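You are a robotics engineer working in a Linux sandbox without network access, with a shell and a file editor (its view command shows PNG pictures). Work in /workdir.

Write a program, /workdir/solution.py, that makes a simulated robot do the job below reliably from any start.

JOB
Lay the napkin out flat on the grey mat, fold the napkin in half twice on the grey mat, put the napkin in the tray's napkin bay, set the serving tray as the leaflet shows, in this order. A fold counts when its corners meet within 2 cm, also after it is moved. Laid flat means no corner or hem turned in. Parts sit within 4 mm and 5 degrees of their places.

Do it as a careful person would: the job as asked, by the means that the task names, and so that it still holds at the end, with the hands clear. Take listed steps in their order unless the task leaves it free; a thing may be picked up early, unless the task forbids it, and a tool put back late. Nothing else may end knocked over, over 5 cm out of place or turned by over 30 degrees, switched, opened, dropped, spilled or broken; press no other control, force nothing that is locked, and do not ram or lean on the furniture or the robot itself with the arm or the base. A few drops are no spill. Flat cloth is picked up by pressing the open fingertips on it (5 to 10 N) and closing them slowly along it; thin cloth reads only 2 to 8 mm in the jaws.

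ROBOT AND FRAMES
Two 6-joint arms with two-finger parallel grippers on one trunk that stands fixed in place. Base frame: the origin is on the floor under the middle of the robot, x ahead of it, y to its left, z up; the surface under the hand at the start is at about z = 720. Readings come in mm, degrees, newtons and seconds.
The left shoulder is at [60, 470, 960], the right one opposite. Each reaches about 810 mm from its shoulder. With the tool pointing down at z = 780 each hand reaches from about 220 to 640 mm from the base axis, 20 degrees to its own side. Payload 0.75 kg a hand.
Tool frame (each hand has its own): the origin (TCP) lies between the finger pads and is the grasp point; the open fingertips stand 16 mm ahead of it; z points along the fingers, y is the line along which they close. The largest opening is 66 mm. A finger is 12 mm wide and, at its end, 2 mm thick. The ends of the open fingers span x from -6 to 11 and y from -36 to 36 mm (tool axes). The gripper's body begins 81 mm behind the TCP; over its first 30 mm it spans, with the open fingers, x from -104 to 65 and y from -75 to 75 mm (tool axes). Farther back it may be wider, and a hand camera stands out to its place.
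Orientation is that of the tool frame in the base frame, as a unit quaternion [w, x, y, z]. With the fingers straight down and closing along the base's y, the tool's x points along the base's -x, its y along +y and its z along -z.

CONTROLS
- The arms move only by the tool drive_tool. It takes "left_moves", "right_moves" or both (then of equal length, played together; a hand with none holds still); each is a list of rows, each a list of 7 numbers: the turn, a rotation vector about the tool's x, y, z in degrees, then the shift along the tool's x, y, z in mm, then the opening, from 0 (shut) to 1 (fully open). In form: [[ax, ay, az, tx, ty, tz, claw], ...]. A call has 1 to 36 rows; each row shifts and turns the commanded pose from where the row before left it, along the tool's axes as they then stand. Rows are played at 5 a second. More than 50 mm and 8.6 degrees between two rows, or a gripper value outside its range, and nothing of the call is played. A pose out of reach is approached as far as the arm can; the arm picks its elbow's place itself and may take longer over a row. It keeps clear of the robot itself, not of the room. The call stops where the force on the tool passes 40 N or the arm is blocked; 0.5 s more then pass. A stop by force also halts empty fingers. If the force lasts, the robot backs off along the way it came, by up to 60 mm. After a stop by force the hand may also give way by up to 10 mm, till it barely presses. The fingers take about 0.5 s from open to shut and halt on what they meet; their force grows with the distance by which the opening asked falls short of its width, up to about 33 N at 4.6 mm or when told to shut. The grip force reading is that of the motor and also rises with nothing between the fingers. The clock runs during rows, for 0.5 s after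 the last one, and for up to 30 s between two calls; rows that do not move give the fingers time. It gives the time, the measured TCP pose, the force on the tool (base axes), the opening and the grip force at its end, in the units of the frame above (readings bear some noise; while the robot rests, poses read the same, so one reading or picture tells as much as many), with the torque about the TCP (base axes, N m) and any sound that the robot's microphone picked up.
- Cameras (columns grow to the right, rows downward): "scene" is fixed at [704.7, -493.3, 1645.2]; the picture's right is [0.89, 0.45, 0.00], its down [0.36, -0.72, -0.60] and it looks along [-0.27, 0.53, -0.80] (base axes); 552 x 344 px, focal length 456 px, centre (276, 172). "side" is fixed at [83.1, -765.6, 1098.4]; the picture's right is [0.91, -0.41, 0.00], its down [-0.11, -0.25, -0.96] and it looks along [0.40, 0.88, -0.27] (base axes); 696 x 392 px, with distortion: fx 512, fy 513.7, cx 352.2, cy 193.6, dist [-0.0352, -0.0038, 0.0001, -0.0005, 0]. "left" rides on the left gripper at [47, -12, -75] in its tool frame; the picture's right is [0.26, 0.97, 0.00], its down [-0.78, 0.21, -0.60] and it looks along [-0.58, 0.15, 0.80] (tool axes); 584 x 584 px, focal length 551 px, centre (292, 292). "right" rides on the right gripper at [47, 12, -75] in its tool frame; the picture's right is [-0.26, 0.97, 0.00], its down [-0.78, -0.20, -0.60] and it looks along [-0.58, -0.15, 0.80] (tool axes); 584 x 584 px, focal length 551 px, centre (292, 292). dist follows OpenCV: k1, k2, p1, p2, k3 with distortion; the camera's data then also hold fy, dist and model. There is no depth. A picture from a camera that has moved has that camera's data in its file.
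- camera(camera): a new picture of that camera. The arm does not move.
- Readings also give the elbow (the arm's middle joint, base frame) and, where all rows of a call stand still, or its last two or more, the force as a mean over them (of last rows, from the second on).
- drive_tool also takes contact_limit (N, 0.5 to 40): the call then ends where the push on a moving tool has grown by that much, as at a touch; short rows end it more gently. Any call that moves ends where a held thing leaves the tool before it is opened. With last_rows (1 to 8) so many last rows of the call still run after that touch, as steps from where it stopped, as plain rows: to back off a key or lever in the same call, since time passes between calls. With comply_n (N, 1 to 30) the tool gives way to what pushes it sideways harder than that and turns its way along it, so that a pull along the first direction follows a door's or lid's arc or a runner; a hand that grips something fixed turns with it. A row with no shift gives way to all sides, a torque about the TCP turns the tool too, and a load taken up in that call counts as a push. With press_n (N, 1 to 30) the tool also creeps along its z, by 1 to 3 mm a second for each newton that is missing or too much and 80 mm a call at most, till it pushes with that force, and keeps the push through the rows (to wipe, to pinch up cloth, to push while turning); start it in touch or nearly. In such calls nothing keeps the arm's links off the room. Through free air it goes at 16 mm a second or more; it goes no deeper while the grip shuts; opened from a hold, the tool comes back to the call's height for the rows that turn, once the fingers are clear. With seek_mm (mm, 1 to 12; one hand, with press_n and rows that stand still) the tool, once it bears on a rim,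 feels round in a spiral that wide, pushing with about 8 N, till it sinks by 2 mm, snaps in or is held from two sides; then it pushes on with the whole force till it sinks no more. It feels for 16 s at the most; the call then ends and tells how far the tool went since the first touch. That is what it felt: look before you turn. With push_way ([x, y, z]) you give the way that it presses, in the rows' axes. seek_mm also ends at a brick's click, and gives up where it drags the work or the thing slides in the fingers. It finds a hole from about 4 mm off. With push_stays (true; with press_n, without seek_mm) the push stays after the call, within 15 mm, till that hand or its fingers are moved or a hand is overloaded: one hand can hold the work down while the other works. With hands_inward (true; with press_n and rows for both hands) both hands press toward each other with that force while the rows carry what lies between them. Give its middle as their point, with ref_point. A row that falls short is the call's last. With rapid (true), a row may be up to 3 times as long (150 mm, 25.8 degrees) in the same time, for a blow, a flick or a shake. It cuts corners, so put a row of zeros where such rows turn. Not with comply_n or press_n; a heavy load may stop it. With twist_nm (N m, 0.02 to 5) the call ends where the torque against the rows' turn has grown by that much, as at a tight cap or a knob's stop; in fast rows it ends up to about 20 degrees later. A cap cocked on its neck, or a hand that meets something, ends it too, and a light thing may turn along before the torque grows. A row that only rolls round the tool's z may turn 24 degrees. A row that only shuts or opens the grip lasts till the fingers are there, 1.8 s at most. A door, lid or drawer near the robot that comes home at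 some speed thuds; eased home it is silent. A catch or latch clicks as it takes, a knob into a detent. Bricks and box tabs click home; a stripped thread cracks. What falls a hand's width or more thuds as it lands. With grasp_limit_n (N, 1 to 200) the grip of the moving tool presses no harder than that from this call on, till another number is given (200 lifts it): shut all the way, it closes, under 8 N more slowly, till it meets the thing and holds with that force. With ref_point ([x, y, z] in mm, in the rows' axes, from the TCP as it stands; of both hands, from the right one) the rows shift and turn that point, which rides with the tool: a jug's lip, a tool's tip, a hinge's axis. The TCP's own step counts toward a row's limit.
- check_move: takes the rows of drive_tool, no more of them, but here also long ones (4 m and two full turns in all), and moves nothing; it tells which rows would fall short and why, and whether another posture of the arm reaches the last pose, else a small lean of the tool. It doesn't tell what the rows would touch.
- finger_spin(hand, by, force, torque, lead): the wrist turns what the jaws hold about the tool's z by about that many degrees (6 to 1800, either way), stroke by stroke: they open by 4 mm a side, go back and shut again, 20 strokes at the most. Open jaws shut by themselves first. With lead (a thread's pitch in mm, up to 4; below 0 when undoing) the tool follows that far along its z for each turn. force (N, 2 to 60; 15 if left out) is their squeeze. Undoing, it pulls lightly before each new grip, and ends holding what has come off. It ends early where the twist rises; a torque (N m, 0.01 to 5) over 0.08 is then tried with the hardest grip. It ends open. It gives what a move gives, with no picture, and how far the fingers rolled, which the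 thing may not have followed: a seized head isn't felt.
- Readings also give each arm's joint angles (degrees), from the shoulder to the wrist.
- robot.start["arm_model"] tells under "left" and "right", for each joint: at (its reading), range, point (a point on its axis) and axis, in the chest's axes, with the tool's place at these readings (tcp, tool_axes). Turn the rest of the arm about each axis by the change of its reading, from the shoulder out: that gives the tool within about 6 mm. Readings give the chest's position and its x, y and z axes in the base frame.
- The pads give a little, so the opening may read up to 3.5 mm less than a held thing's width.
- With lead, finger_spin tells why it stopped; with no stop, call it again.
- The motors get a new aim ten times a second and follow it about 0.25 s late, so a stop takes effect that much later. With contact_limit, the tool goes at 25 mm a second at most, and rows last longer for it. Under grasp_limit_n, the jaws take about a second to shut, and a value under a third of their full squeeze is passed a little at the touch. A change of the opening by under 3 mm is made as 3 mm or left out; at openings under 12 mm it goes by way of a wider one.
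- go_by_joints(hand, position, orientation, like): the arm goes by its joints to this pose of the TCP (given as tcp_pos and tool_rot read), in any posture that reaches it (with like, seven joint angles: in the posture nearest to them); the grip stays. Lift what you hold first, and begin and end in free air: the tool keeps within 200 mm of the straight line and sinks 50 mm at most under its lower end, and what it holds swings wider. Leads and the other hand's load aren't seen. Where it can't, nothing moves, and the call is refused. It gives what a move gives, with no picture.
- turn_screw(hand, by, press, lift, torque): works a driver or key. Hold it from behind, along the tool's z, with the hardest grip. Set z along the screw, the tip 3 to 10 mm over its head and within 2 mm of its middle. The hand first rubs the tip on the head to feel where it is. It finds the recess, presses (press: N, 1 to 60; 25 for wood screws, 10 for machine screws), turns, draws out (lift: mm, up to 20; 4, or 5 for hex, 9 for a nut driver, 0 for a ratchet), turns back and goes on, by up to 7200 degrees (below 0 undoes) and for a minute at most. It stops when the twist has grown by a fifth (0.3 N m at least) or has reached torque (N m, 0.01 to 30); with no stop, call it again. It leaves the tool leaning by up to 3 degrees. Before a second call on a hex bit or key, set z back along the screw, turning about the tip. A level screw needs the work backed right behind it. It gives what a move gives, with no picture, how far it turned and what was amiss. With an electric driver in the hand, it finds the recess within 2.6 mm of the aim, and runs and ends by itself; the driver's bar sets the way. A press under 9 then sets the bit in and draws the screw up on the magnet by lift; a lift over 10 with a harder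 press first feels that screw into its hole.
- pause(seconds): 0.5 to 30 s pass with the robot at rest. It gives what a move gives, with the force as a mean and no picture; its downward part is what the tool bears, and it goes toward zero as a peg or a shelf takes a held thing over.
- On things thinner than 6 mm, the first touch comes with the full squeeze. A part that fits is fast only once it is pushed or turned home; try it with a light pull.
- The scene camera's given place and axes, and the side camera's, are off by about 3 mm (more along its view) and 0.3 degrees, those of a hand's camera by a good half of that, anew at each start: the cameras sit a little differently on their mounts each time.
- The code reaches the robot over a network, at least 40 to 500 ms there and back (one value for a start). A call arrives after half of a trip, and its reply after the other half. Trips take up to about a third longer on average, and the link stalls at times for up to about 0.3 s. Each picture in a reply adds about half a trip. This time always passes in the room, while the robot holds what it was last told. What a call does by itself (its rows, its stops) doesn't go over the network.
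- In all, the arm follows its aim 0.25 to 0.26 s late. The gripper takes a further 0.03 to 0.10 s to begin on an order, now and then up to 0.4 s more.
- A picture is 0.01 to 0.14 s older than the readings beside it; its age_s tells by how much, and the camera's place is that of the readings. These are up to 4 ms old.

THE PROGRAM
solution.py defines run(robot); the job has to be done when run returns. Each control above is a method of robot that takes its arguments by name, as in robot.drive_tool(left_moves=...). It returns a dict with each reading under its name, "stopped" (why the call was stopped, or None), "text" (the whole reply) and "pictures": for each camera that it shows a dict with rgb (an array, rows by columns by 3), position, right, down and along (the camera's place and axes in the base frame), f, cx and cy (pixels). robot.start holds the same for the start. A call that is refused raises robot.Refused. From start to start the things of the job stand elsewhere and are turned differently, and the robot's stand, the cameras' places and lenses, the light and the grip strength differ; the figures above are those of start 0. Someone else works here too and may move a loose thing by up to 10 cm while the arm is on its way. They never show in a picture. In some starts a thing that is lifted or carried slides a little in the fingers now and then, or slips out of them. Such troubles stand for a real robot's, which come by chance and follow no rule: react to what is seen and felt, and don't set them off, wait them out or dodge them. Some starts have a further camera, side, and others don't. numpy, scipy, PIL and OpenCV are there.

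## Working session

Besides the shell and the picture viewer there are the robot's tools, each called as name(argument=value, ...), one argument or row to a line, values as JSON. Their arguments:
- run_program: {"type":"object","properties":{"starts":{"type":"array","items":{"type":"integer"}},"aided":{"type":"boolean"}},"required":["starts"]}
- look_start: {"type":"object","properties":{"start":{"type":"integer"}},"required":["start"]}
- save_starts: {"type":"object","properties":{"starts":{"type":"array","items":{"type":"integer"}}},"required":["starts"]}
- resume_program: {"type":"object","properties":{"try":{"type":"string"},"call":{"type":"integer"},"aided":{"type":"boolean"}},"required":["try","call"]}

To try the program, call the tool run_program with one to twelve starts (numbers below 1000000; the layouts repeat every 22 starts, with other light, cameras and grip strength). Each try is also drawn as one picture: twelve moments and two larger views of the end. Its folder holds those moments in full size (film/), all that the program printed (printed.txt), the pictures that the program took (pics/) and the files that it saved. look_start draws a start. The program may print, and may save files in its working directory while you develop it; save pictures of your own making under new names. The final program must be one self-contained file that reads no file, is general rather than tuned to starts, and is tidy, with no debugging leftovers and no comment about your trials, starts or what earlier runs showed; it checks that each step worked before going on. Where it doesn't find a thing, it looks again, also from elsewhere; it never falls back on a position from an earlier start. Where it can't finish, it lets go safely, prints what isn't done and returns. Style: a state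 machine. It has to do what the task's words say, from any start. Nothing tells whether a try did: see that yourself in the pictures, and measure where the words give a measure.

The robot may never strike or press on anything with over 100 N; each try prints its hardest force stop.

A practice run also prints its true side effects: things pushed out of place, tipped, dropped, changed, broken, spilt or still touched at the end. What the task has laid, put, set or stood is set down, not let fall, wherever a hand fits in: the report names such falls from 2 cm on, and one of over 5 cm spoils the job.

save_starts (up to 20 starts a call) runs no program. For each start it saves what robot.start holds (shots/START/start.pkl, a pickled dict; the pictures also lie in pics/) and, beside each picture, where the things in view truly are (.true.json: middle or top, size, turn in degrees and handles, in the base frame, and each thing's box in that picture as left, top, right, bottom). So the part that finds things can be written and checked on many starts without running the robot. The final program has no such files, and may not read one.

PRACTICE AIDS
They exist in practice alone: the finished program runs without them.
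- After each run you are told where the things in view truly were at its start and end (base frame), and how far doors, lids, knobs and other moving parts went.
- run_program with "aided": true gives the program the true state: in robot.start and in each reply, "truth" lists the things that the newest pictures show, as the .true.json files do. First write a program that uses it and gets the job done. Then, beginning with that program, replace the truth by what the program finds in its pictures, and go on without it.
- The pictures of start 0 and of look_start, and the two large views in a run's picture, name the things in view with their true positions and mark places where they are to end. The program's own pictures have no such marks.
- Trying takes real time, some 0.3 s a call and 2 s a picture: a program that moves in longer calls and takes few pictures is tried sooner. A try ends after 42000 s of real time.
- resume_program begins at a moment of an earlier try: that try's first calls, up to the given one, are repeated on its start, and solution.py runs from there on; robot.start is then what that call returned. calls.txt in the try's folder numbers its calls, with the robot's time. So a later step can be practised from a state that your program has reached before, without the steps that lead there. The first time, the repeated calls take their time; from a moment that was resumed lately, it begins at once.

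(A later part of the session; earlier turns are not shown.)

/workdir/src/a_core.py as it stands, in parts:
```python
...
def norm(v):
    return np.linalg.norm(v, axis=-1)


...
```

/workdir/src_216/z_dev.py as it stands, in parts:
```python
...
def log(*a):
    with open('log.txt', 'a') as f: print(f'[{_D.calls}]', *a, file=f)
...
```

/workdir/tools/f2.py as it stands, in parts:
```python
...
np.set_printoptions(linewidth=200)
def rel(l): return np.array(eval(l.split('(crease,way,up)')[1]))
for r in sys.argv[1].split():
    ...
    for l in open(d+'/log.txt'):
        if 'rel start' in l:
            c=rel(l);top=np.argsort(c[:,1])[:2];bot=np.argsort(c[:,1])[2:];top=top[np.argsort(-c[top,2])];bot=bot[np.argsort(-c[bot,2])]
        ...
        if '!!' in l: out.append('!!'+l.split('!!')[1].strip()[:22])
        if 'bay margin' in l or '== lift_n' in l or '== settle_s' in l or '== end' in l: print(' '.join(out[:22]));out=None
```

```bash
cd /workdir; for s in 313 345 356 377 383; do echo "--- $s"; awk '/== spread/{p=1} /== (mark_hem|recover)/{p=0} p' runs/219_start$s/log.txt | grep -E "sides|ear [0-9]|pull|shift|!!|share" | sed -E 's/ +/ /g; s/views [0-9] //; s/size.*//; s/shift.*/shift/; s/pull.*/pull/' | tr '\n' ';' | cut -c1-2600; echo; done
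```

```text
--- 313
[104] share 0.96 ;[104] shift;[117] share 1.0 ;[117] shift;[130] share 1.0 ;[130] sides [375.7 373.8 378.3 376. ] cuts [ 7. 6. 9. 26.] diagonals 522 542;[130] ear 3 1;[143] share 1.0 ;[143] sides [377.5 373.4 378. 375.3] cuts [ 7. 7. 8. 25.] diagonals 522 542;[143] ear 3 2;[151] !! spread the fingers did not get hold of the cloth;[218] share 0.91 ;[218] shift;[231] share 0.91 ;[231] shift;[244] share 0.91 ;[244] shift;[257] share 0.9 ;[257] sides [376.9 332.5 378.7 359.9] cuts [ 4. 6. 6. 15.] diagonals 505 519;[257] pull;[270] share 0.9 ;[270] shift;[283] share 0.9 ;[283] sides [363.9 344.1 379. 370.2] cuts [ 5. 7. 5. 15.] diagonals 506 524;[283] pull;[296] share 0.9 ;[296] shift;[309] share 0.91 ;[309] sides [370.3 341.3 379.8 368.9] cuts [ 4. 8. 6. 14.] diagonals 509 524;[309] !! spread the napkin does not lie flat;[378] share 0.94 ;[378] shift;[389] share 0.99 ;[389] shift;[404] share 0.99 ;[404] sides [373.3 372.8 376.6 371.4] cuts [ 6. 4. 5. 26.] diagonals 520 536;[404] ear 3 1;[419] share 0.99 ;[419] sides [373.5 371.8 376.9 365.7] cuts [ 6. 4. 5. 24.] diagonals 516 536;[419] ear 3 2;

--- 345
[86] share 0.97 ;[86] shift;[99] share 1.0 ;[99] shift;[112] share 0.98 ;[112] sides [371. 352.2 374. 377.1] cuts [ 7. 29. 9. 7.] diagonals 502 539;[112] pull;[127] share 0.99 ;[127] shift;[140] share 1.0 ;[140] sides [374.1 370.9 380. 379.4] cuts [ 8. 41. 9. 7.] diagonals 522 542;[140] ear 1 1;[153] share 0.99 ;[153] sides [375.6 355.5 370.2 379.5] cuts [ 8. 28. 9. 7.] diagonals 504 542;[153] pull;[168] share 1.0 ;[168] shift;[181] share 1.0 ;[181] sides [375.5 358.8 374.2 380.6] cuts [ 7. 30. 9. 6.] diagonals 511 541;[181] !! spread the napkin does not lie flat;[248] share 0.99 ;[248] shift;[261] share 1.02 ;[261] shift;[274] share 1.01 ;[274] shift;[287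] share 1.0 ;[287] sides [374.4 375.2 380.5 368. ] cuts [4. 6. 5. 7.] diagonals 528 531;

--- 356
[144] share 0.96 ;[144] shift;[156] share 0.98 ;[156] shift;[167] share 0.98 ;[167] sides [357.3 373.2 380.5 377.2] cuts [ 5. 23. 5. 6.] diagonals 517 535;[167] pull;[180] share 1.0 ;[180] shift;[193] share 1.01 ;[193] sides [371.7 380.2 378.7 379.7] cuts [ 7. 22. 7. 6.] diagonals 528 539;[193] ear 1 1;[193] pull;[206] share 1.01 ;[206] shift;[217] share 1.01 ;[217] sides [373. 380.8 377.8 377.6] cuts [ 6. 21. 5. 7.] diagonals 529 539;[217] ear 1 2;[217] pull;[230] share 1.01 ;[230] shift;[243] share 1.0 ;[243] sides [367.6 378.1 379. 380.6] cuts [ 7. 22. 6. 6.] diagonals 526 538;[243] ear 1 3;[263] share 0.96 ;[263] sides [379.7 355.1 353.3 382.3] cuts [ 6. 16. 7. 5.] diagonals 514 525;[263] pull;[274] share 1.01 ;[274] shift;[285] share 1.01 ;[285] sides [376.1 378.9 375.7 379.7] cuts [ 6. 17. 6. 5.] diagonals 532 536;[285] ear 1 4;[285] pull;[298] share 1.01 ;[298] shift;[310] share 1.0 ;[310] sides [369.4 375.9 375.6 380.3] cuts [ 5. 19. 6. 6.] diagonals 527 534;[310] !! spread the napkin does not lie flat;[374] share 0.96 ;[374] shift;[386] share 0.97 ;[386] shift;[397] share 0.97 ;[397] shift;[408] share 0.98 ;[408] shift;[421] share 0.98 ;[421] sides [368.2 371.9 378.5 382.5] cuts [ 8. 20. 8. 7.] diagonals 518 543;[421] ear 1 1;[421] pull;[434] share 0.99 ;[434] shift;[445] share 1.0 ;[445] sides [376.2 379.6 374.6 377.2] cuts [ 7. 19. 8. 8.] diagonals 523 543;[445] ear 1 2;[445] pull;[456] share 1.0 ;[456] shift;[469] share 1.0 ;[469] sides [375.5 378.8 375.2 376.2] cuts [ 7. 18. 9. 7.] diagonals 522 542;[469] ear 1 3;[469] pull;[482] share 1.01 ;[482] shift;[495] share 0.99 ;[495] sides [371.8 376.1 375.1 380.1] cuts [ 9. 18. 6. 8.] diagonals 522 540;[495] ear 1 4;[495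] pull;[508] share 1.0 ;[508] shift; self.shift; File "solution.py", line 1443, in shift;

--- 377
[268] share 0.81 ;[268] shift;[279] share 0.82 ;[279] sides [370.4 294.2 331.6 373.4] cuts [ 6. 30. 5. 6.] diagonals 447 514;[279] pull;[292] share 0.88 ;[292] sides [377.8 317.3 331.4 376.6] cuts [ 8. 28. 5. 6.] diagonals 480 508;[292] pull;[305] share 0.98 ;[305] shift;[316] share 0.97 ;[316] sides [375.7 342. 380.7 373.8] cuts [ 7. 31. 7. 9.] diagonals 507 534;[316] !! spread the napkin does not lie flat;[387] share 0.87 ;[387] shift;[398] share 0.92 ;[398] sides [369.3 335.3 374.9 375. ] cuts [ 4. 11. 7. 6.] diagonals 492 535;[398] pull;[405] pull;[418] share 1.0 ;[418] sides [374.1 373. 378.7 377.3] cuts [12. 10. 9. 7.] diagonals 526 537;[418] pull;[425] pull;[438] share 1.0 ;[438] sides [375.6 372.7 378.2 377.3] cuts [ 5. 11. 7. 6.] diagonals 526 537;

--- 383
[88] share 0.97 ;[88] shift;[102] share 0.98 ;[102] shift;[115] share 0.99 ;[115] shift;[129] share 0.99 ;[129] shift;[143] share 0.99 ;[143] sides [373. 370.3 390.9 368.8] cuts [ 6. 16. 9. 6.] diagonals 529 534;[143] ear 1 1;[151] !! spread the fingers did not get hold of the cloth;[218] share 0.97 ;[218] shift;[232] share 1.0 ;[232] shift;[246] share 1.0 ;[246] shift;[260] share 1.0 ;[260] sides [378.6 373.2 376.5 367.1] cuts [6. 5. 6. 6.] diagonals 527 530;
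```

```bash
cd /workdir; cat tools/flat.py; cat tools/ears.py; cat tools/first.py; for s in 309 313 322 334 339 345 356 361 368 377 383 391; do grep -E "curtain|== (lay_flat|spread|mark_hem)|!! spread|laid NAP" runs/219_start$s/log.txt | awk -v s=$s '/== lay_flat/{p=1} p&&/curtain|laid NAP/{print s, $0} /== spread/{p=0} /mark_hem|!! spread/{print s, $0}' | sed -E 's/ top.*//; s/ t=.*//' ; done | cut -c1-150
```

```text
"""flat.py "run:start ..." which cols: looks in spread with relief (which: all, last, first, ends)"""
import sys;sys.path.insert(0,'/workdir/tools')
from geo import *
import warnings;warnings.simplefilter('ignore')
S=lib();ims=[]
ids=[r if ':' in r else r+':'+d.split('start')[1] for r in sys.argv[1].split() for d in ([0] if ':' in r else sorted(glob.glob(f'/workdir/runs/{r}_start*')))]
for rid in ids:
    G=[];prev=None
    for p in pics(rid):
        if p['tag']=='down' and p['state']=='spread':
            if G and p['calls']-G[-1][-1][-1]['calls']<=2: G[-1][-1].append(p)
            elif prev=='spread': G[-1].append([p])
            else: G.append([[p]])
        prev=p['state']
    for g in G:
      for P in dict(all=g,last=g[-1:],first=g[:1],ends=[g[min(1,len(g)-1)],g[-1]])[sys.argv[2]]:
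        V=[mkview(S,p) for p in P];n=tr(P[-1],'napkin');c=S.Lying(V,721).frame.middle;h=250
        xs=np.arange(c[0]+h,c[0]-h+1,-2.);ys=np.arange(c[1]+h,c[1]-h+1,-2.)
        X=np.stack([*np.meshgrid(xs,ys,indexing='ij'),np.full((h,h),720.)],-1)
        im=np.zeros((h,h,3))*np.nan
        for v in V[::-1]: a=v.shows(v.rgb,X);im=np.where(np.isfinite(a),a,im)
        im=np.nan_to_num(im).astype(np.uint8).copy()
        o=np.array(n['own_corners']) if n else np.zeros((4,3))
        for k,q in enumerate(o): cv2.putText(im,f"{k}:{q[2]-720:.0f}",(int((ys[0]-q[1])/2)-12,int((xs[0]-q[0])/2)),0,0.38,(0,255,255),1)
        cv2.putText(im,f"{rid} [{P[0]['calls']}] {np.linalg.norm(o[0]-o[2]):.0f} {np.linalg.norm(o[1]-o[3]):.0f} {n and n['lies_open']}",(3,h-6),0,0.42,(255,255,0),1);ims+=[im]
        if len(sys.argv)<5:
            H=S.relief(V[:2],X);ims+=[cv2.applyColorMap(((H+2).clip(0,32)*7.9).astype(np.uint8),cv2.COLORMAP_TURBO)[:,:,::-1].copy()]
mont(ims,int(sys.argv[3]),'/workdir/view/m.png')
"""ears.py "run:start:corner:from:to ..." cols: close-ups of a corner in the looks of spread"""
import sys;sys.path.insert(0,'/workdir/tools')
from geo import *
S=lib();ims=[];N=190
for a in sys.argv[1].split():
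    r,s,k,lo,hi=map(int,a.split(':'));last=-9
    for p in pics(f'{r}:{s}'):
        n=tr(p,'napkin')
        if p['cam']=='left' and p['state']=='spread' and lo<=p['calls']<=hi and n:
            v=mkview(S,p);c=np.array(n['own_corners'][k],float);u=v.project(c);rad=55*551/np.linalg.norm(c-v.eye)
            if p['tag']=='down' and (p['calls']-last<5 or u.min()<25 or u.max()>560 or not v.free()[int(u[1]),int(u[0])]): continue
            last=p['calls']
            im=cv2.warpAffine(p['rgb'],np.array([[N/2/rad,0,N/2-u[0]*N/2/rad],[0,N/2/rad,N/2-u[1]*N/2/rad]]),(N,N),flags=cv2.INTER_CUBIC)
            cv2.putText(im,f"{s} [{p['calls']}] {p['tag']} z{c[2]-720:.0f}",(3,N-6),0,0.42,(255,255,0),1);ims.append(im)
mont(ims,int(sys.argv[2]),'/workdir/view/m.png')
"""first.py RUN state N box cols: the first look of every visit of a state, in all starts"""
import sys,re,subprocess;sys.path.insert(0,'/workdir/tools')
from geo import *
import warnings;warnings.simplefilter('ignore')
S=lib();run,st,N,half,cols=sys.argv[1],sys.argv[2],int(sys.argv[3]),int(sys.argv[4]),int(sys.argv[5]);which=int(sys.argv[6]) if len(sys.argv)>6 else 0;ims=[]
for d in sorted(glob.glob(f'/workdir/runs/{run}_start*'),key=lambda d:int(d.split('start')[1])):
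    s=d.split('start')[1];P=pics(f'{run}:{s}');marks=[(int(a),b) for a,b in re.findall(r'\[(\d+)\] == (\w+)',open(d+'/log.txt').read())]
    for (a,name),(b,nxt) in zip(marks,marks[1:]):
        if name!=st: continue
        G=[]
        for p in P:
            if p['tag']=='down' and a<p['calls']<=b:
                if G and p['calls']-G[-1][-1]['calls']<4: G[-1].append(p)
                else: G.append([p])
        if not G: continue
        g=G[which];n=tr(g[-1],'napkin');c=n['centre'] if n else (450,350);box=(c[0]-half,c[0]+half,c[1]-half,c[1]+half);res=2*half/N
        X=np.stack([*np.meshgrid(box[1]-res*np.arange(N),box[3]-res*np.arange(N),indexing='ij'),np.full((N,N),721.)],-1);im=np.full((N,N,3),np.nan,np.float32)
        for p in g:
            v=mkview(S,p);im=np.where(np.isnan(im),v.shows(cv2.GaussianBlur(v.rgb,(0,0),1),X),im)
        im=grid(np.nan_to_num(im).astype(np.uint8),box[1],box[3],res,200)
        for j,q in enumerate(n['own_corners'] if n else []):
            u=(int((box[3]-q[1])/res),int((box[1]-q[0])/res));cv2.circle(im,u,3,(0,255,255),1);cv2.putText(im,str(j),(u[0]+4,u[1]),0,0.4,(0,255,255),1)
        cv2.putText(im,f"{s} [{a}] {'FAIL' if nxt=='recover' else ''} n{len(G)}",(3,N-6),0,0.5,(255,255,0),1);ims.append(im)
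mont(ims,cols,'/workdir/view/m.png')
309 [73] curtain NAP [[831, 366, 796], [798, 344, 1096], [643, 31, 1144], [673, 38, 774]] open 0.15
309 [75] laid NAP [[758, 381, 721], [441, 479, 723], [311, 183, 780], [631, 37, 728]] open 0.93
309 [126] == mark_hem
309 [387] curtain NAP [[652, 38, 769], [654, 41, 1136], [796, 347, 1093], [847, 347, 790]] open 0.14
309 [389] laid NAP [[613, 47, 721], [316, 186, 764], [441, 484, 722], [762, 383, 721]] open 0.91
309 [433] == mark_hem
313 [91] curtain NAP [[813, 376, 782], [647, 54, 761], [645, 30, 1133], [793, 334, 1106]] open 0.11
313 [93] laid NAP [[764, 384, 721], [641, 44, 721], [319, 179, 776], [447, 468, 740]] open 0.91
313 [151] !! spread the fingers did not get hold of the cloth
313 [205] curtain NAP [[802, 354, 1095], [807, 352, 789], [642, 27, 796], [635, 53, 1122]] open 0.1
313 [207] laid NAP [[448, 487, 723], [756, 355, 721], [598, 22, 731], [297, 186, 755]] open 0.87
313 [309] !! spread the napkin does not lie flat
313 [363] curtain NAP [[800, 354, 782], [650, 27, 795], [633, 32, 1140], [787, 324, 1108]] open 0.11
313 [365] laid NAP [[760, 362, 721], [608, 28, 735], [315, 184, 786], [444, 461, 741]] open 0.86
322 [73] curtain NAP [[814, 347, 790], [796, 342, 1091], [629, 25, 1117], [611, 48, 813]] open 0.1
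322 [75] laid NAP [[741, 359, 721], [431, 481, 724], [315, 159, 777], [573, 34, 741]] open 0.82
322 [230] == mark_hem
334 [129] curtain NAP [[804, 369, 791], [793, 352, 1089], [657, 44, 1142], [653, 41, 788]] open 0.14
334 [131] laid NAP [[745, 375, 721], [428, 487, 721], [312, 199, 760], [605, 48, 752]] open 0.93
334 [232] == mark_hem
339 [217] curtain NAP [[797, 346, 1104], [823, 343, 798], [640, 19, 787], [646, 41, 1157]] open 0.14
339 [219] laid NAP [[436, 486, 728], [751, 364, 721], [611, 17, 740], [313, 199, 777]] open 0.93
339 [259] == mark_hem
345 [73] curtain NAP [[831, 366, 794], [801, 338, 1094], [644, 28, 1134], [683, 40, 769]] open 0.14
345 [75] laid NAP [[758, 379, 721], [440, 481, 721], [316, 179, 767], [602, 109, 742]] open 0.91
345 [181] !! spread the napkin does not lie flat
345 [235] curtain NAP [[804, 340, 1091], [822, 336, 788], [663, 1, 785], [626, 48, 1130]] open 0.14
345 [237] laid NAP [[443, 481, 721], [751, 354, 721], [600, 13, 737], [286, 182, 764]] open 0.92
345 [287] == mark_hem
356 [131] curtain NAP [[829, 367, 785], [790, 350, 1087], [649, 43, 1132], [666, 56, 782]] open 0.14
356 [133] laid NAP [[748, 388, 721], [423, 485, 721], [311, 186, 759], [617, 91, 727]] open 0.91
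356 [310] !! spread the napkin does not lie flat
356 [361] curtain NAP [[822, 365, 786], [788, 352, 1088], [643, 37, 1145], [675, 48, 795]] open 0.12
356 [363] laid NAP [[746, 379, 721], [424, 485, 722], [313, 191, 770], [606, 92, 746]] open 0.9
361 [71] curtain NAP [[799, 347, 810], [751, 300, 1106], [623, 34, 1140], [783, 297, 1086]] open 0.15
361 [73] laid NAP [[735, 360, 729], [412, 440, 761], [309, 179, 787], [434, 427, 721]] open 0.46
361 [88] !! spread the napkin does not lie open
361 [197] curtain NAP [[629, 69, 1132], [782, 317, 1103], [820, 371, 809], [788, 331, 1100]] open 0.1
361 [199] laid NAP [[288, 192, 754], [427, 459, 731], [741, 379, 731], [433, 474, 728]] open 0.44
361 [210] !! spread the napkin does not lie open
361 [264] curtain NAP [[656, 47, 1147], [661, 31, 826], [836, 326, 803], [776, 318, 1100]] open 0.09
361 [266] laid NAP [[325, 204, 767], [547, 54, 758], [743, 354, 725], [421, 462, 737]] open 0.76
361 [338] == mark_hem
368 [74] curtain NAP [[831, 378, 793], [795, 352, 1095], [645, 43, 1137], [654, 57, 763]] open 0.14
368 [76] laid NAP [[754, 389, 721], [433, 484, 722], [311, 187, 774], [629, 43, 721]] open 0.92
368 [144] == mark_hem
368 [350] curtain NAP [[786, 338, 1094], [656, 46, 1140], [629, 51, 778], [826, 353, 787]] open 0.13
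368 [352] laid NAP [[436, 471, 723], [312, 195, 762], [599, 74, 740], [752, 367, 724]] open 0.75
377 [255] curtain NAP [[629, 46, 1142], [782, 336, 1098], [832, 329, 798], [633, 34, 841]] open 0.12
377 [257] laid NAP [[307, 191, 780], [425, 473, 736], [744, 350, 721], [501, 125, 721]] open 0.73
377 [316] !! spread the napkin does not lie flat
377 [370] curtain NAP [[617, 27, 1141], [786, 337, 1099], [781, 360, 785], [626, 37, 831]] open 0.1
377 [372] laid NAP [[309, 174, 797], [431, 472, 729], [740, 339, 721], [522, 59, 738]] open 0.76
377 [438] == mark_hem
383 [75] curtain NAP [[800, 371, 799], [792, 345, 1100], [635, 40, 1150], [654, 37, 778]] open 0.12
383 [77] laid NAP [[751, 378, 721], [433, 484, 727], [304, 189, 777], [624, 33, 741]] open 0.91
383 [151] !! spread the fingers did not get hold of the cloth
383 [205] curtain NAP [[795, 345, 1097], [807, 348, 794], [637, 18, 781], [635, 44, 1152]] open 0.12
383 [207] laid NAP [[441, 483, 723], [750, 366, 721], [614, 19, 741], [303, 194, 775]] open 0.93
383 [260] == mark_hem
391 [184] curtain NAP [[814, 411, 828], [720, 363, 1083], [629, 93, 1146], [752, 362, 1096]] open 0.11
391 [186] laid NAP [[715, 428, 721], [391, 471, 728], [310, 213, 759], [422, 470, 723]] open 0.43
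391 [199] !! spread the napkin does not lie open
391 [260] curtain NAP [[784, 427, 822], [754, 356, 1081], [596, 57, 1147], [749, 369, 1107]] open 0.11
391 [262] laid NAP [[709, 408, 721], [427, 458, 720], [301, 180, 794], [424, 476, 735]] open 0.41
391 [277] !! spread the napkin does not lie open
391 [330] curtain NAP [[777, 389, 785], [751, 359, 1098], [594, 53, 1142], [597, 100, 808]] open 0.1
391 [332] laid NAP [[734, 385, 721], [423, 475, 721], [310, 177, 794], [571, 101, 752]] open 0.75
```

```bash
cd /workdir; python3 tools/flat.py "219:313 219:345 219:356 219:377 219:383 219:322" ends 6 x
```

```text
(no output)
```

View /workdir/view/m.png

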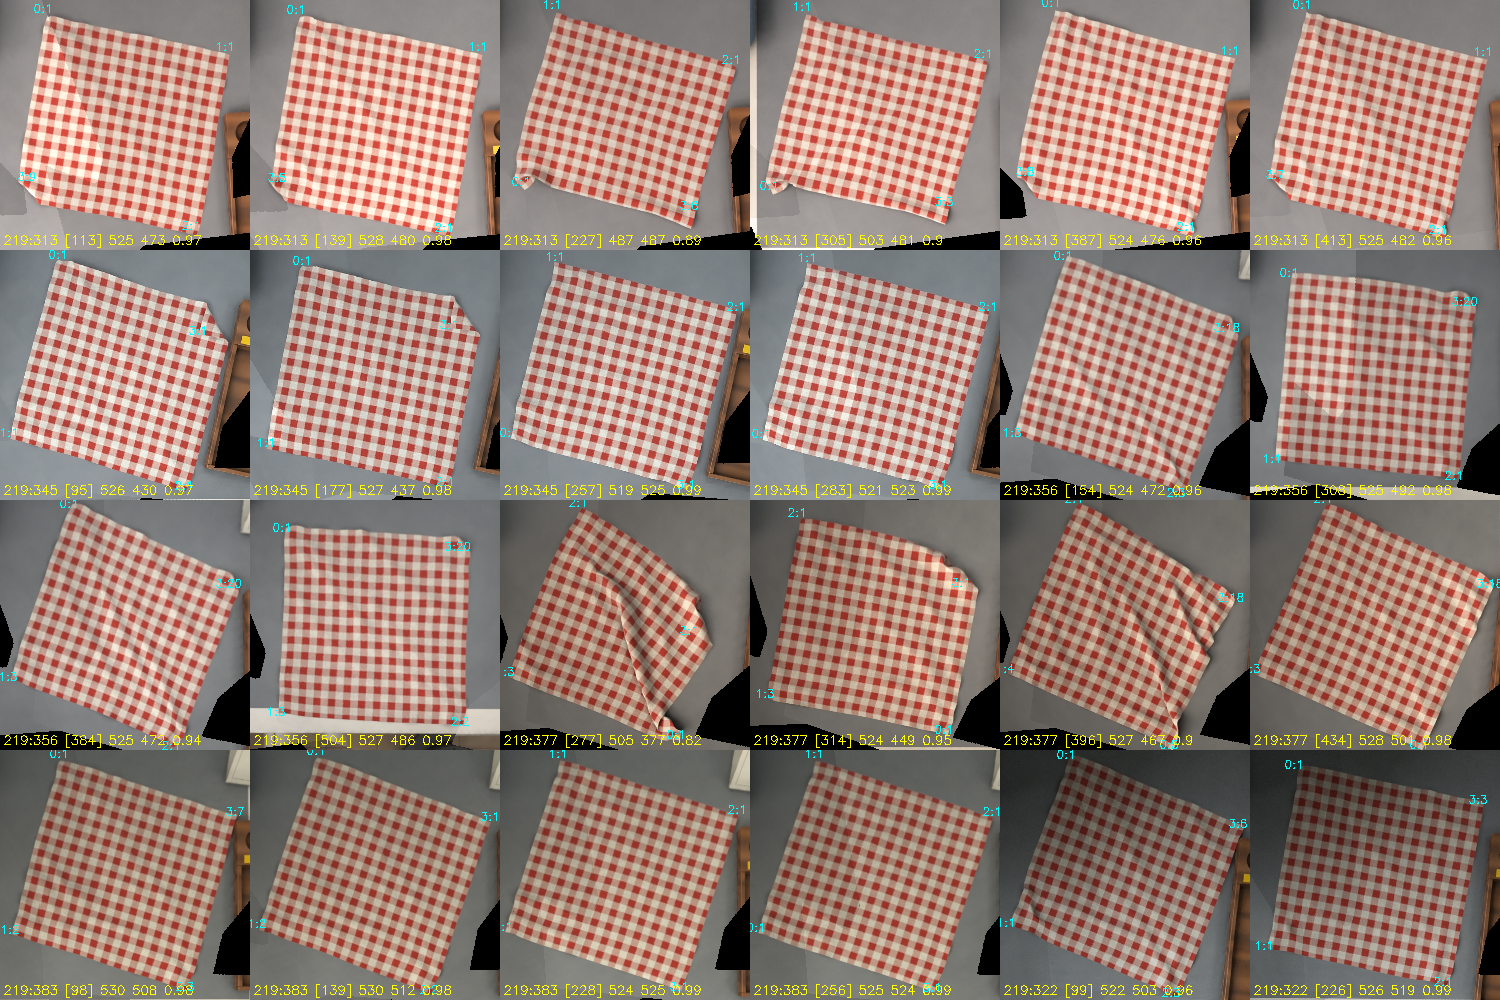

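```bash
cd /workdir; cat tools/vq.py; cat tools/relief.py | head -30; python3 tools/f2.py "214 216 217 218" | cut -c1-230; python3 tools/looks.py 219 | tail -1; python3 tools/vq.py 219 check_square
```

```text
"""vq.py "RUNS" state: the plumb view of each square, rectified, with the outline and the true corners"""
import sys;sys.path.insert(0,'/workdir/tools')
from looks import *
import warnings;warnings.simplefilter('ignore')
S=lib();I=index();ims=[]
for k in sorted(I):
    e=I[k]
    if e['tag']!='stereo' or e['c'] is None or str(k[0]) not in sys.argv[1] or len(e['files'])<4 or e['state']!=sys.argv[2]: continue
    log=open(rundir(f'{k[0]}:{k[1]}')+'/log.txt').read()
    if f"[{e['end']}]    GAP" not in log: continue
    lv=731 if e['state']=='check_bay' else 725
    V=get(S,e);n=S.Lying(V[-1:],lv);f=n.align(90);v=V[-1];c=e['c'];r=0.8
    X=f.place(np.arange(140,-140,-r),np.arange(-140,140,r)[:,None],lv);im=np.nan_to_num(v.shows(v.rgb,X)).astype(np.uint8)
    px=lambda P:((f.own(P)*[-1,1]+140)/r).astype(int)
    for q in px(n.outline)[::2]: cv2.circle(im,tuple(q.tolist()),0,(0,255,0),-1)
    for q in px(c): cv2.circle(im,tuple(q.tolist()),2,(0,255,255),1)
    ims.append(lab(im,f"{k[1]} {(v.eye-f.middle).round().astype(int)} h{len(n.hidden)}"))
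mont(ims,4,'/workdir/view/m.png')
"""relief.py "run[:start] ..." [cols] [states]: top view and relief of every three-view look"""
import sys;sys.path.insert(0,'/workdir/tools')
from geo import *
import warnings;warnings.simplefilter('ignore')
S=lib();ims=[]
ids=[r if ':' in r else r+':'+d.split('start')[1] for r in sys.argv[1].split() for d in ([0] if ':' in r else sorted(glob.glob(f'/workdir/runs/{r}_start*')))]
for rid in ids:
    P=[p for p in pics(rid) if p['tag']=='stereo' and (len(sys.argv)<4 or p['state'] in sys.argv[3])]
    for k in range(0,len(P)-2,3):
        V=[mkview(S,p) for p in P[k:k+3]];n=tr(P[k],'napkin');c=np.array(n['centre'],float) if n else S.Lying(V,725).frame.middle
        xs=np.arange(c[0]+130,c[0]-129,-2.);ys=np.arange(c[1]+130,c[1]-129,-2.)
        X=np.stack([*np.meshgrid(xs,ys,indexing='ij'),np.full((130,130),720.)],-1)
        H=S.relief(V,X);im=vortho(V[0],c[0]-130,c[0]+130,c[1]-130,c[1]+130,726,1)[:260,:260].copy()
        col=cv2.resize(cv2.applyColorMap(((H+2).clip(0,32)*7.9).astype(np.uint8),cv2.COLORMAP_TURBO)[:,:,::-1].copy(),(260,260),interpolation=0)
        o=np.array(n['own_corners']) if n else np.zeros((1,3))
        cv2.putText(im,f"{rid} [{P[k]['calls']}] gap {np.linalg.norm(o[:,None]-o,axis=-1).max():.0f}",(3,254),0,0.45,(255,255,0),1);ims+=[im,col]
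mont(ims,int(sys.argv[2]) if len(sys.argv)>2 else 6,'/workdir/view/m.png')
214:44 R(40,19,7) L(-2,-21,0) dv-12 m-4,-4 w1.7 !!take_end the fingers d
214:44 R(38,22,3) L(-2,-21,0) dv-14 m2,-2 w1.7 !!take_end the fingers d
214:44 R(37,14,4) L(-3,-21,0) dv-15 m28,7 w1.7 !!take_end the fingers d
214:44 R(35,18,2) L(-3,-21,0) dv-13 m25,9 w0.0 !!take_end the fingers d
214:45 R(7,-28,8) L(75,-30,0) dv17 m7,-2 w1.5 !!take_end the fingers d
214:45 R(9,-29,6) L(73,-31,0) dv15 m2,-1 w1.5 !!take_end the fingers d
214:45 R(11,-30,4) L(73,-30,0) dv13 m-7,4 w1.4 !!take_end the fingers d
214:45 R(13,-30,3) L(74,-30,0) dv12 m4,1 w1.7 !!take_end the fingers d
214:46 R(-8,16,1) L(0,-11,0) dv-10 m0,3 w2.2 laid(v,u)=-4,-17 g36 tips -14.558962115439442,387.84297093502505 end(v,u)=-2,-7 g25 flap76,126,5 w2.5 end(v,u)=-44,-2 g57 STOW w7.6 end(v,u)=-40,-5 g54
214:47 R(-13,17,11) L(-38,-5,0) dv0 m1,6 w2.3 laid(v,u)=7,-9 g42 tips -12.03159876603678,381.15364887309255 end(v,u)=7,-8 g37 flap100,140,3 w9.9 end(v,u)=-1,-6 g37 STOW w2.7 end(v,u)=0,-8 g36
214:48 R(-4,-8,0) L(-2,-7,0) dv-4 m12,-2 w1.7 !!take_end the fingers d
214:48 R(-1,-5,0) L(-1,-7,0) dv-3 m16,3 w1.4 !!take_end the fingers d
214:48 R(-2,3,1) L(0,-7,0) dv-2 m-12,11 w1.9 laid(v,u)=-3,-1 g15 tips -14.01766298702944,376.34485269985714 end(v,u)=-1,3 g12 flap88,90,7 w1.9 end(v,u)=-42,-6 g44 STOW w2.4 end(v,u)=-34,-10 g38
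214:49 R(-11,21,5) L(-5,-9,0) dv-7 m16,5 w1.9 laid(v,u)=-8,-12 g31 tips -15.196629082674178,379.8591053571555 end(v,u)=-6,-2 g16 flap44,76,18 w1.7 end(v,u)=-37,-12 g46 STOW w2.5 end(v,u)=-35,-17 g46
214:72 R(-12,18,1) L(2,-11,0) dv-12 m27,-9 w0.0 !!take_end the fingers d
214:72 R(11,-16,6) L(3,-11,0) dv-11 m29,-4 w0.0 !!take_end the fingers d
214:72 R(12,-13,5) L(2,-10,0) dv-10 m24,7 w2.0 laid(v,u)=-6,-7 g28 tips -10.682613201056938,373.5487607192323 end(v,u)=-5,3 g19 flap54,130,14 w1.7 end(v,u)=-16,2 g25 STOW w10.5 end(v,u)=-12,-20 g35
214:73 R(-6,-2,0) L(2,1,9) dv4 m-1,0 w0.0 !!take_end the fingers d
214:73 R(6,0,0) L(2,0,9) dv4 m0,1 w1.9 laid(v,u)=4,12 g32 tips 1.494060971796614,377.7519182747288 end(v,u)=4,18 g26 flap66,108,5 w1.6 end(v,u)=-27,16 g35 STOW w8.9 end(v,u)=-24,-2 g27
214:74 R(10,-27,5) L(1,18,8) dv-42 m8,15 w0.0 !!take_end the fingers d
214:74 R(9,-26,8) L(1,18,8) dv-45 m10,15 w0.4 !!take_end the fingers d
214:74 R(8,-26,1) L(1,18,8) dv-46 m4,10 w0.0 !!take_end the fingers d
214:74 R(7,-25,4) L(0,19,8) dv-46 m6,16 w0.0 !!take_end the fingers d
214:77 R(-59,-7,0) L(4,-19,0) dv-32 m19,8 w1.5 !!take_end the fingers d
214:77 R(-63,-12,0) L(4,-18,0) dv-32 m20,10 w1.7 !!take_end the fingers d
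214:77 R(-59,-11,0) L(3,-20,0) dv-31 m16,8 w1.5 !!take_end the fingers d
214:77 R(-57,-9,0) L(4,-19,0) dv-30 m21,7 w1.5 !!take_end the fingers d
214:77 R(-5,31,7) L(65,-24,0) dv15 m4,5 w1.7 !!take_end the fingers d
214:77 R(-6,31,8) L(63,-25,0) dv18 m3,8 w1.7 !!take_end the fingers d
214:77 R(-6,31,7) L(63,-26,0) dv18 m0,9 w0.0 !!take_end the fingers d
216:102 R(15,27,22) L(-30,-3,0) dv-4 m-2,0 w2.3 laid(v,u)=10,-14 g46 tips -19,3,736,384 end(v,u)=10,-6 g37 flap68,126,4 w2.3 e-3,-7,-4 end(v,u)=-8,0 g47 STOW w3.5 end(v,u)=-1,-8 g41
216:121 R(-5,18,11) L(1,-7,0) dv-5 m-2,3 w1.9 laid(v,u)=4,5 g31 tips -17,4,737,382 end(v,u)=7,9 g19 flap70,142,5 w1.9 e-2,1,-7 end(v,u)=-2,22 g30 STOW w2.4 end(v,u)=0,6 g11
216:125 R(7,9,6) L(1,6,2) dv-7 m-6,7 w1.6 !!take_end the fingers d
216:125 R(22,10,3) L(1,6,1) dv-18 m1,16 w2.5 laid(v,u)=0,-10 g49 tips -19,5,737,367 end(v,u)=4,0 g24 flap52,142,8 w9.9 e6,-11,3 end(v,u)=-3,2 g21 STOW w0.0 !!stow the fingers did n end(v,u)=-3,2 g19 STOW w0.0 !!stow the fingers di
216:132 R(4,-1,1) L(-12,-5,0) dv6 m-2,4 w2.0 laid(v,u)=11,2 g41 tips -15,4,742,375 end(v,u)=14,11 g31 flap68,142,4 w8.6 e0,-8,-2 end(v,u)=6,14 g26 STOW w2.3 end(v,u)=10,0 g22
216:144 R(-5,-15,0) L(13,-18,9) dv5 m-2,-2 w2.1 laid(v,u)=16,-4 g42 tips -18,3,739,393 end(v,u)=16,4 g29 flap68,140,4 w2.1 e2,-10,4 end(v,u)=14,4 g24 STOW w1.8 end(v,u)=17,-8 g31
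216:148 R(9,10,6) L(-1,-6,0) dv-1 m-8,-1 w1.6 !!take_end the fingers d
216:148 R(12,9,1) L(-1,-5,0) dv-6 m-6,5 w1.9 laid(v,u)=2,-8 g34 tips -17,3,738,380 end(v,u)=1,0 g16 flap76,126,3 w1.9 e3,-3,2 end(v,u)=-11,1 g20 STOW w0.0 !!stow the fingers did n end(v,u)=-11,1 g20 STOW w0.0 !!stow the fingers di
216:162 R(1,7,5) L(1,-9,0) dv-1 m15,0 w1.9 laid(v,u)=12,-3 g38 tips -12,7,746,382 end(v,u)=14,4 g16 flap60,136,7 w1.9 e6,-16,6 end(v,u)=6,4 g10 STOW w2.8 end(v,u)=10,-2 g12
216:167 R(-3,5,1) L(5,-3,0) dv1 m-16,7 w1.9 laid(v,u)=-6,-13 g32 tips -19,6,737,374 end(v,u)=2,-6 g15 STOW w1.7 end(v,u)=0,-26 g32
216:171 R(2,-6,7) L(8,-4,5) dv-24 m11,7 w0.0 !!take_end the fingers d
216:171 R(-3,12,16) L(8,-5,4) dv-26 m8,6 w1.7 !!take_end the fingers d
216:171 R(-1,1,12) L(8,-4,4) dv-26 m16,3 w0.0 !!take_end the fingers d
216:171 R(-1,5,13) L(7,-5,4) dv-27 m13,4 w0.0 !!take_end the fingers d
216:98 R(-4,31,14) L(0,-15,0) dv-12 m28,5 w0.0 !!take_end the fingers d
216:98 R(-8,30,8) L(0,-14,0) dv-14 m28,9 w1.1 !!take_end the fingers d
216:98 R(-1,30,3) L(0,-14,0) dv-16 m17,18 w2.2 laid(v,u)=1,-3 g33 tips -14,4,742,367 end(v,u)=-2,2 g25 flap34,142,16 w1.6 e7,-5,2 end(v,u)=-17,3 g39 flap80,68,6 w1.6 e5,-1,3 end(v,u)=-58,33 g127 STOW w2.4
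218:176 R(-4,-1,2) L(8,-1,0) dv2
218:190 R(5,12,3) L(-3,-8,0) dv1 m-4,2 w1.7 laid(v,u)=-9,-7 g33 tips -17,-3,738,385 end(v,u)=-6,0 g15 flap86,116,3 w10.1 e0,-2,0 end(v,u)=-10,2 g16 STOW w2.6 end(v,u)=-9,1 g15
218:201 R(5,0,0) L(25,-5,0) dv-51 m-26,12 w0.0 !!take_end the fingers d
218:201 R(6,0,0) L(24,-6,0) dv-58 m24,-16 !!take_end the left hand
218:201 R(6,-1,0) L(24,-5,0) dv-58 m26,-11 !!take_end the left hand
218:201 R(4,-1,0) L(24,-5,0) dv-60 m26,-12 !!take_end the left hand
218:227 R(9,2,1) L(-13,0,0) dv1 m6,4 w1.9 laid(v,u)=0,-4 g35 tips -18,-6,736,377 end(v,u)=1,2 g11 flap60,124,3 w1.8 e-1,1,-1 end(v,u)=1,0 g13 STOW m-18,4 w1.8 !!stow the fingers did n end(v,u)=3,-4 g15 STOW m-12,10 w2.4 end(v,u)=4
218:251 R(-5,-6,0) L(17,21,4) dv9 m-2,-4 w1.8 laid(v,u)=0,0 g30 tips -18,-5,735,387 end(v,u)=4,9 g28 flap68,114,-2 w1.6 e0,-1,-1 end(v,u)=-9,9 g27 STOW w1.6 !!stow the fingers did n end(v,u)=-8,9 g28 STOW m-10,5 w2.3
218:281 R(5,5,2) L(1,-9,0) dv1 m3,1 w2.2 laid(v,u)=8,1 g31 tips -16,-4,736,381 end(v,u)=10,8 g17 flap78,136,4 w10.2 e0,0,1 end(v,u)=-3,8 g14 STOW m-11,8 w2.4 end(v,u)=2,-4 g21
218:291 R(3,-2,4) L(24,-3,0) dv0 m0,4 w1.8 laid(v,u)=0,-7 g28 tips -18,-5,737,377 end(v,u)=0,0 g24 flap70,138,5 w1.8 e-1,0,1 end(v,u)=-3,-2 g25 STOW m-7,0 w2.2 end(v,u)=3,-10 g33
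Counter({(219, 'settle_strip', 'down'): 16, (219, 'check_square', 'stereo'): 13, (219, 'check_bay', 'stereo'): 4})
```

View /workdir/view/m.png

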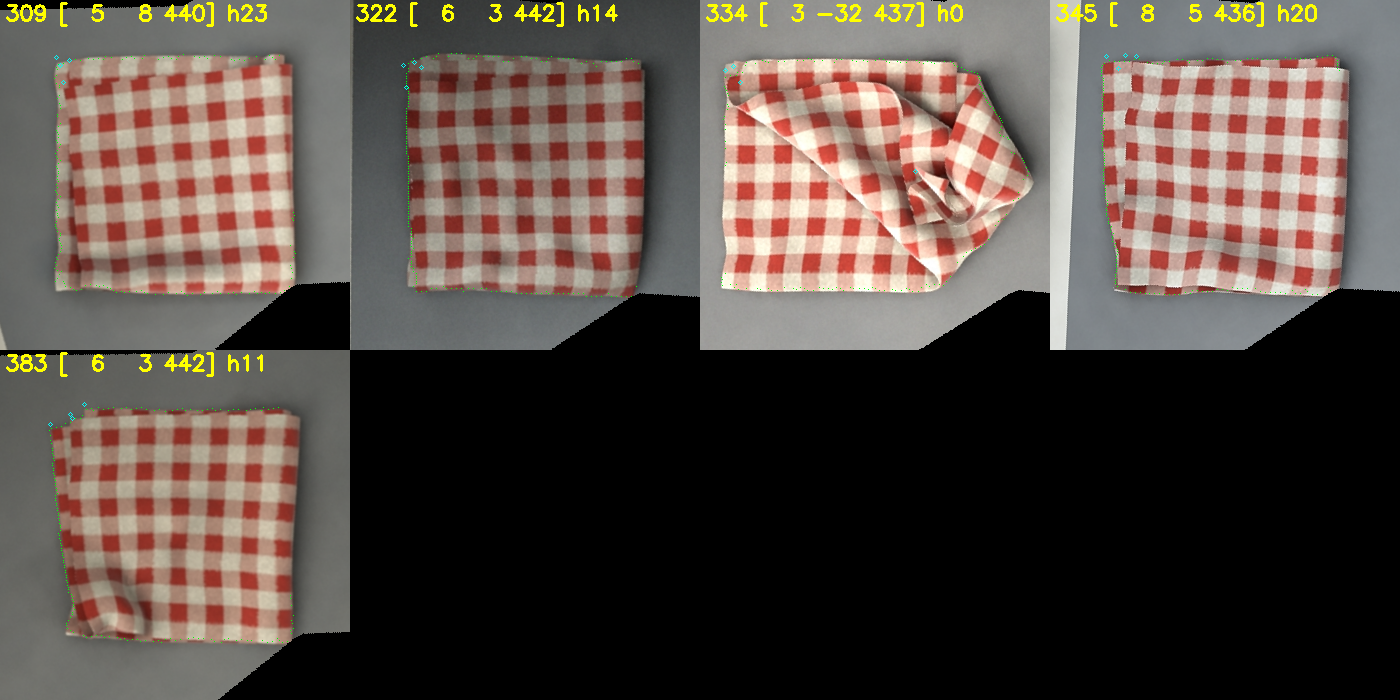

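```bash
cd /workdir; cat > tools/f3.py <<'E'
"""f3.py RUNS: (v,u) of the corners of layers 2,3,4 against layer 1 through the second fold"""
import sys,glob,re,numpy as np
def rel(l): return np.array(eval(l.split('(crease,way,up)')[1]))
f=lambda x:','.join(str(int(round(v))) for v in x)
for r in sys.argv[1].split():
  for d in sorted(glob.glob(f'/workdir/runs/{r}_start*')):
    out=None;near=None;st=''
    for l in open(d+'/log.txt'):
        if '] == ' in l: st=l.split()[2]
        if st in('spread','mark_hem') and 'NAP' in l: c=np.array(eval(l.split('NAP')[1].split('open')[0]));near=np.argsort(c[:,0])[:2]
        if 'rel start' in l:
            c=rel(l);R=np.argsort(c[:,1])[:2];L=np.argsort(c[:,1])[2:]
            key=(lambda i:i in near) if near is not None else (lambda i:c[i,2])
            R=sorted(R,key=key);L=sorted(L,key=lambda i:(i-R[0])%2==0);order=[L[0],L[1],R[1],R[0]]
            out=[d.split('/')[-1].replace('_start',':'),f"L({f((c[L[1]]-c[L[0]])[:2])}) R({f(c[R[1]]-c[R[0]])})"]
        if not out: continue
        if 'scoop w' in l or 'nip w' in l: out.append('w'+l.split()[-1])
        if 'rel end' in l: c=rel(l)[order];out.append('<'+' '.join(f((x-c[0])[:2]) for x in c[1:])+f" g{np.linalg.norm(c[:,None]-c,axis=-1).max():.0f}>")
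        if '   flap ' in l: out.append('flap'+f(np.array(l.split('[')[2].split(']')[0].split(),float)))
        if '   GAP' in l: out.append('est'+l.split()[2])
        if '== stow' in l: out.append('STOW')
        if '!!' in l: out.append('!!'+l.split('!!')[1].strip()[:10])
        if '== lift_n' in l or '== settle_s' in l or '== end' in l: print(' '.join(out[:22]));out=None
E
python3 tools/f3.py "216 218 219" | grep '<' | cut -c1-230; sed -n '/def touch/,$p' src/a_core.py | head -5; grep -n "def " src/a_core.py | sed -n '/def shake/,$p' | head -40
```

```text
216:102 L(-30,-3) R(-15,-27,-22) w2.3 <-28,-8 -7,-6 -1,-14 g37> flap68,126,4 w2.3 <-30,-5 -32,1 -14,-7 g47> STOW w3.5 <-31,0 -22,-7 -11,-9 g41> <-31,-1 -22,-7 -11,-9 g41>
216:121 L(1,-7) R(5,-18,-11) w1.9 <1,-7 10,5 5,6 g19> flap70,142,5 w1.9 <2,-6 -3,23 1,15 g30> STOW w2.4 <0,-3 0,5 -1,5 g11> <0,-4 0,6 -1,6 g13>
216:125 L(-1,-6) R(-22,-10,-3) w2.5 <0,-7 -3,-8 12,2 g24> flap52,142,8 w9.9 <-1,-6 -9,-5 2,2 g21> STOW w0.0 !!stow the f <-1,-7 -9,-4 2,2 g19> STOW w0.0 !!stow the f <-1,-7 -9,-4 3,2 g19> STOW w2.1 <-1,-4 -5,-22 6,-19 g25>
216:132 L(-12,-5) R(-4,1,-1) w2.0 <-12,-5 4,3 12,14 g31> flap68,142,4 w8.6 <-16,-4 -5,8 1,16 g26> STOW w2.3 <-18,0 -2,-6 3,7 g22>
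216:144 L(13,-18) R(-5,-15,0) w2.1 <17,-16 23,0 27,-8 g29> flap68,140,4 w2.1 <16,-16 21,-1 23,-8 g24> STOW w1.8 <13,-8 24,-12 23,-12 g31> <17,-14 26,-21 25,-21 g34>
216:148 L(-1,-5) R(-12,-9,-1) w1.9 <1,-6 -3,-5 6,-1 g16> flap76,126,3 w1.9 <1,-5 -13,-4 -8,1 g20> STOW w0.0 !!stow the f <1,-5 -13,-4 -8,1 g20> STOW w0.0 !!stow the f <1,-5 -13,-4 -8,1 g20> STOW w0.0 !!stow the f <1,-5 -13,-4 -8,1
216:162 L(1,-9) R(-1,-7,-5) w1.9 <2,-8 14,1 15,0 g16> flap60,136,7 w1.9 <1,-8 7,0 7,-1 g10> STOW w2.8 <-2,-3 8,-6 10,-2 g12>
216:167 L(-5,3) R(3,-5,-1) w1.9 <-5,3 2,-9 -4,-1 g15> STOW w1.7 <-4,4 1,-27 -5,-21 g32>
216:98 L(0,-14) R(1,-30,-3) w2.2 <0,-15 2,0 -6,-12 g25> flap34,142,16 w1.6 <-1,-15 -20,6 -15,-15 g39> flap80,68,6 w1.6 <-2,-15 -100,65 -17,-14 g127> STOW w2.4
218:190 L(-3,-8) R(-5,-12,-3) w1.7 <-4,-8 -11,-4 -5,-4 g15> flap86,116,3 w10.1 <-2,-8 -14,-1 -8,-2 g16> est22 STOW w2.6 <-3,-5 -13,-1 -8,-2 g15> <-4,-5 -13,-1 -8,-2 g15> est23 !!check_bay 
218:227 L(-13,0) R(-9,-2,-1) w1.9 <-11,0 -7,1 -2,3 g11> flap60,124,3 w1.8 <-13,-2 -8,-2 -3,1 g13> est13 STOW w1.8 !!stow the f <-15,0 -5,-9 -4,0 g15> est17 STOW w2.4 <-15,2 -4,-11 -2,1 g17> <-16,1 -4,-11 -3,1 g17> est55 !!check_ba
218:251 L(-17,-21) R(-5,-6,0) w1.8 <-17,-21 -6,-6 -4,3 g28> flap68,114,-2 w1.6 <-17,-21 -17,-6 -18,3 g27> est21 STOW w1.6 !!stow the f <-18,-21 -17,-6 -17,3 g28> est20 STOW w2.3
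218:281 L(1,-9) R(-5,-5,-2) w2.2 <2,-8 8,5 14,4 g17> flap78,136,4 w10.2 <1,-8 -4,4 -1,5 g14> est12 STOW w2.4 <2,-8 5,-18 1,2 g21> est26 !!check_bay 
218:291 L(-24,3) R(-3,2,-4) w1.8 <-24,4 -14,-5 -10,9 g24> flap70,138,5 w1.8 <-25,5 -15,-9 -16,9 g25> est24 STOW w2.2 <-29,6 -10,-21 -13,6 g33> est55 !!check_bay 
219:309 L(-8,-3) R(-5,-6,-2) w1.9 <-7,-3 7,-20 13,-14 g23> flap82,122,0 w6.7 <-6,-3 -20,-6 -2,-10 g21> est27 !!check_squa
219:322 L(-4,-6) R(-8,-8,-3) w2.0 <-5,-5 -21,6 -2,8 g22> flap60,136,6 w10.2 <-3,-5 -20,7 -2,9 g21> est24 STOW w4.1 <-4,-3 -15,0 -1,3 g16> <-3,-1 -14,2 0,3 g15> est22 !!check_bay 
219:334 L(2,-6) R(1,-16,-12) w1.6 <2,-7 10,-315 -8,-11 g315> flap34,74,-4 w0.0 !!open_flap  <2,-7 3,-315 -8,-11 g315> flap40,142,-4 w1.9 <3,-7 -81,-152 -10,-13 g175> est51 !!check_squa
219:339 L(-7,9) R(-2,8,-4) w2.3 <-7,7 11,-9 13,11 g25> flap78,104,-2 w0.0 !!open_flap  <-6,7 12,-9 14,10 g25> flap74,68,-2 w1.8
219:345 L(-10,4) R(-2,5,-1) w1.8 <-11,5 2,-8 6,16 g24> flap64,136,6 w1.8 <-11,6 0,-9 -1,15 g24> est25 !!check_squa
    def touch(self, arm, spot, R, opening, within=2.0):
        """Set the fingertips down on a spot; returns the spot at the height at which they met it."""
        over, miss = spot - R[:, 2] * TIP, np.zeros(3)
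        self.go(arm, (over + 50 * UP, R, opening), (over + 20 * UP, R, opening), speed=160)
        for tries_left in (2, 1, 0):
669:    def shake(self, arm, way):
675:    def smooth_out(self, arm, way):
684:    def let_go(self, arm, back=(0, 0, 0)):Traceback (most recent call last):
  File "/workdir/tools/f3.py", line 10, in <module>
    if st in('spread','mark_hem') and 'NAP' in l: c=np.array(eval(l.split('NAP')[1].split('open')[0]));near=np.argsort(c[:,0])[:2]
                                                             ~~~~^^^^^^^^^^^^^^^^^^^^^^^^^^^^^^^^^^^^
  File "<string>", line 1, in <module>
NameError: name 'KIN' is not defined
```

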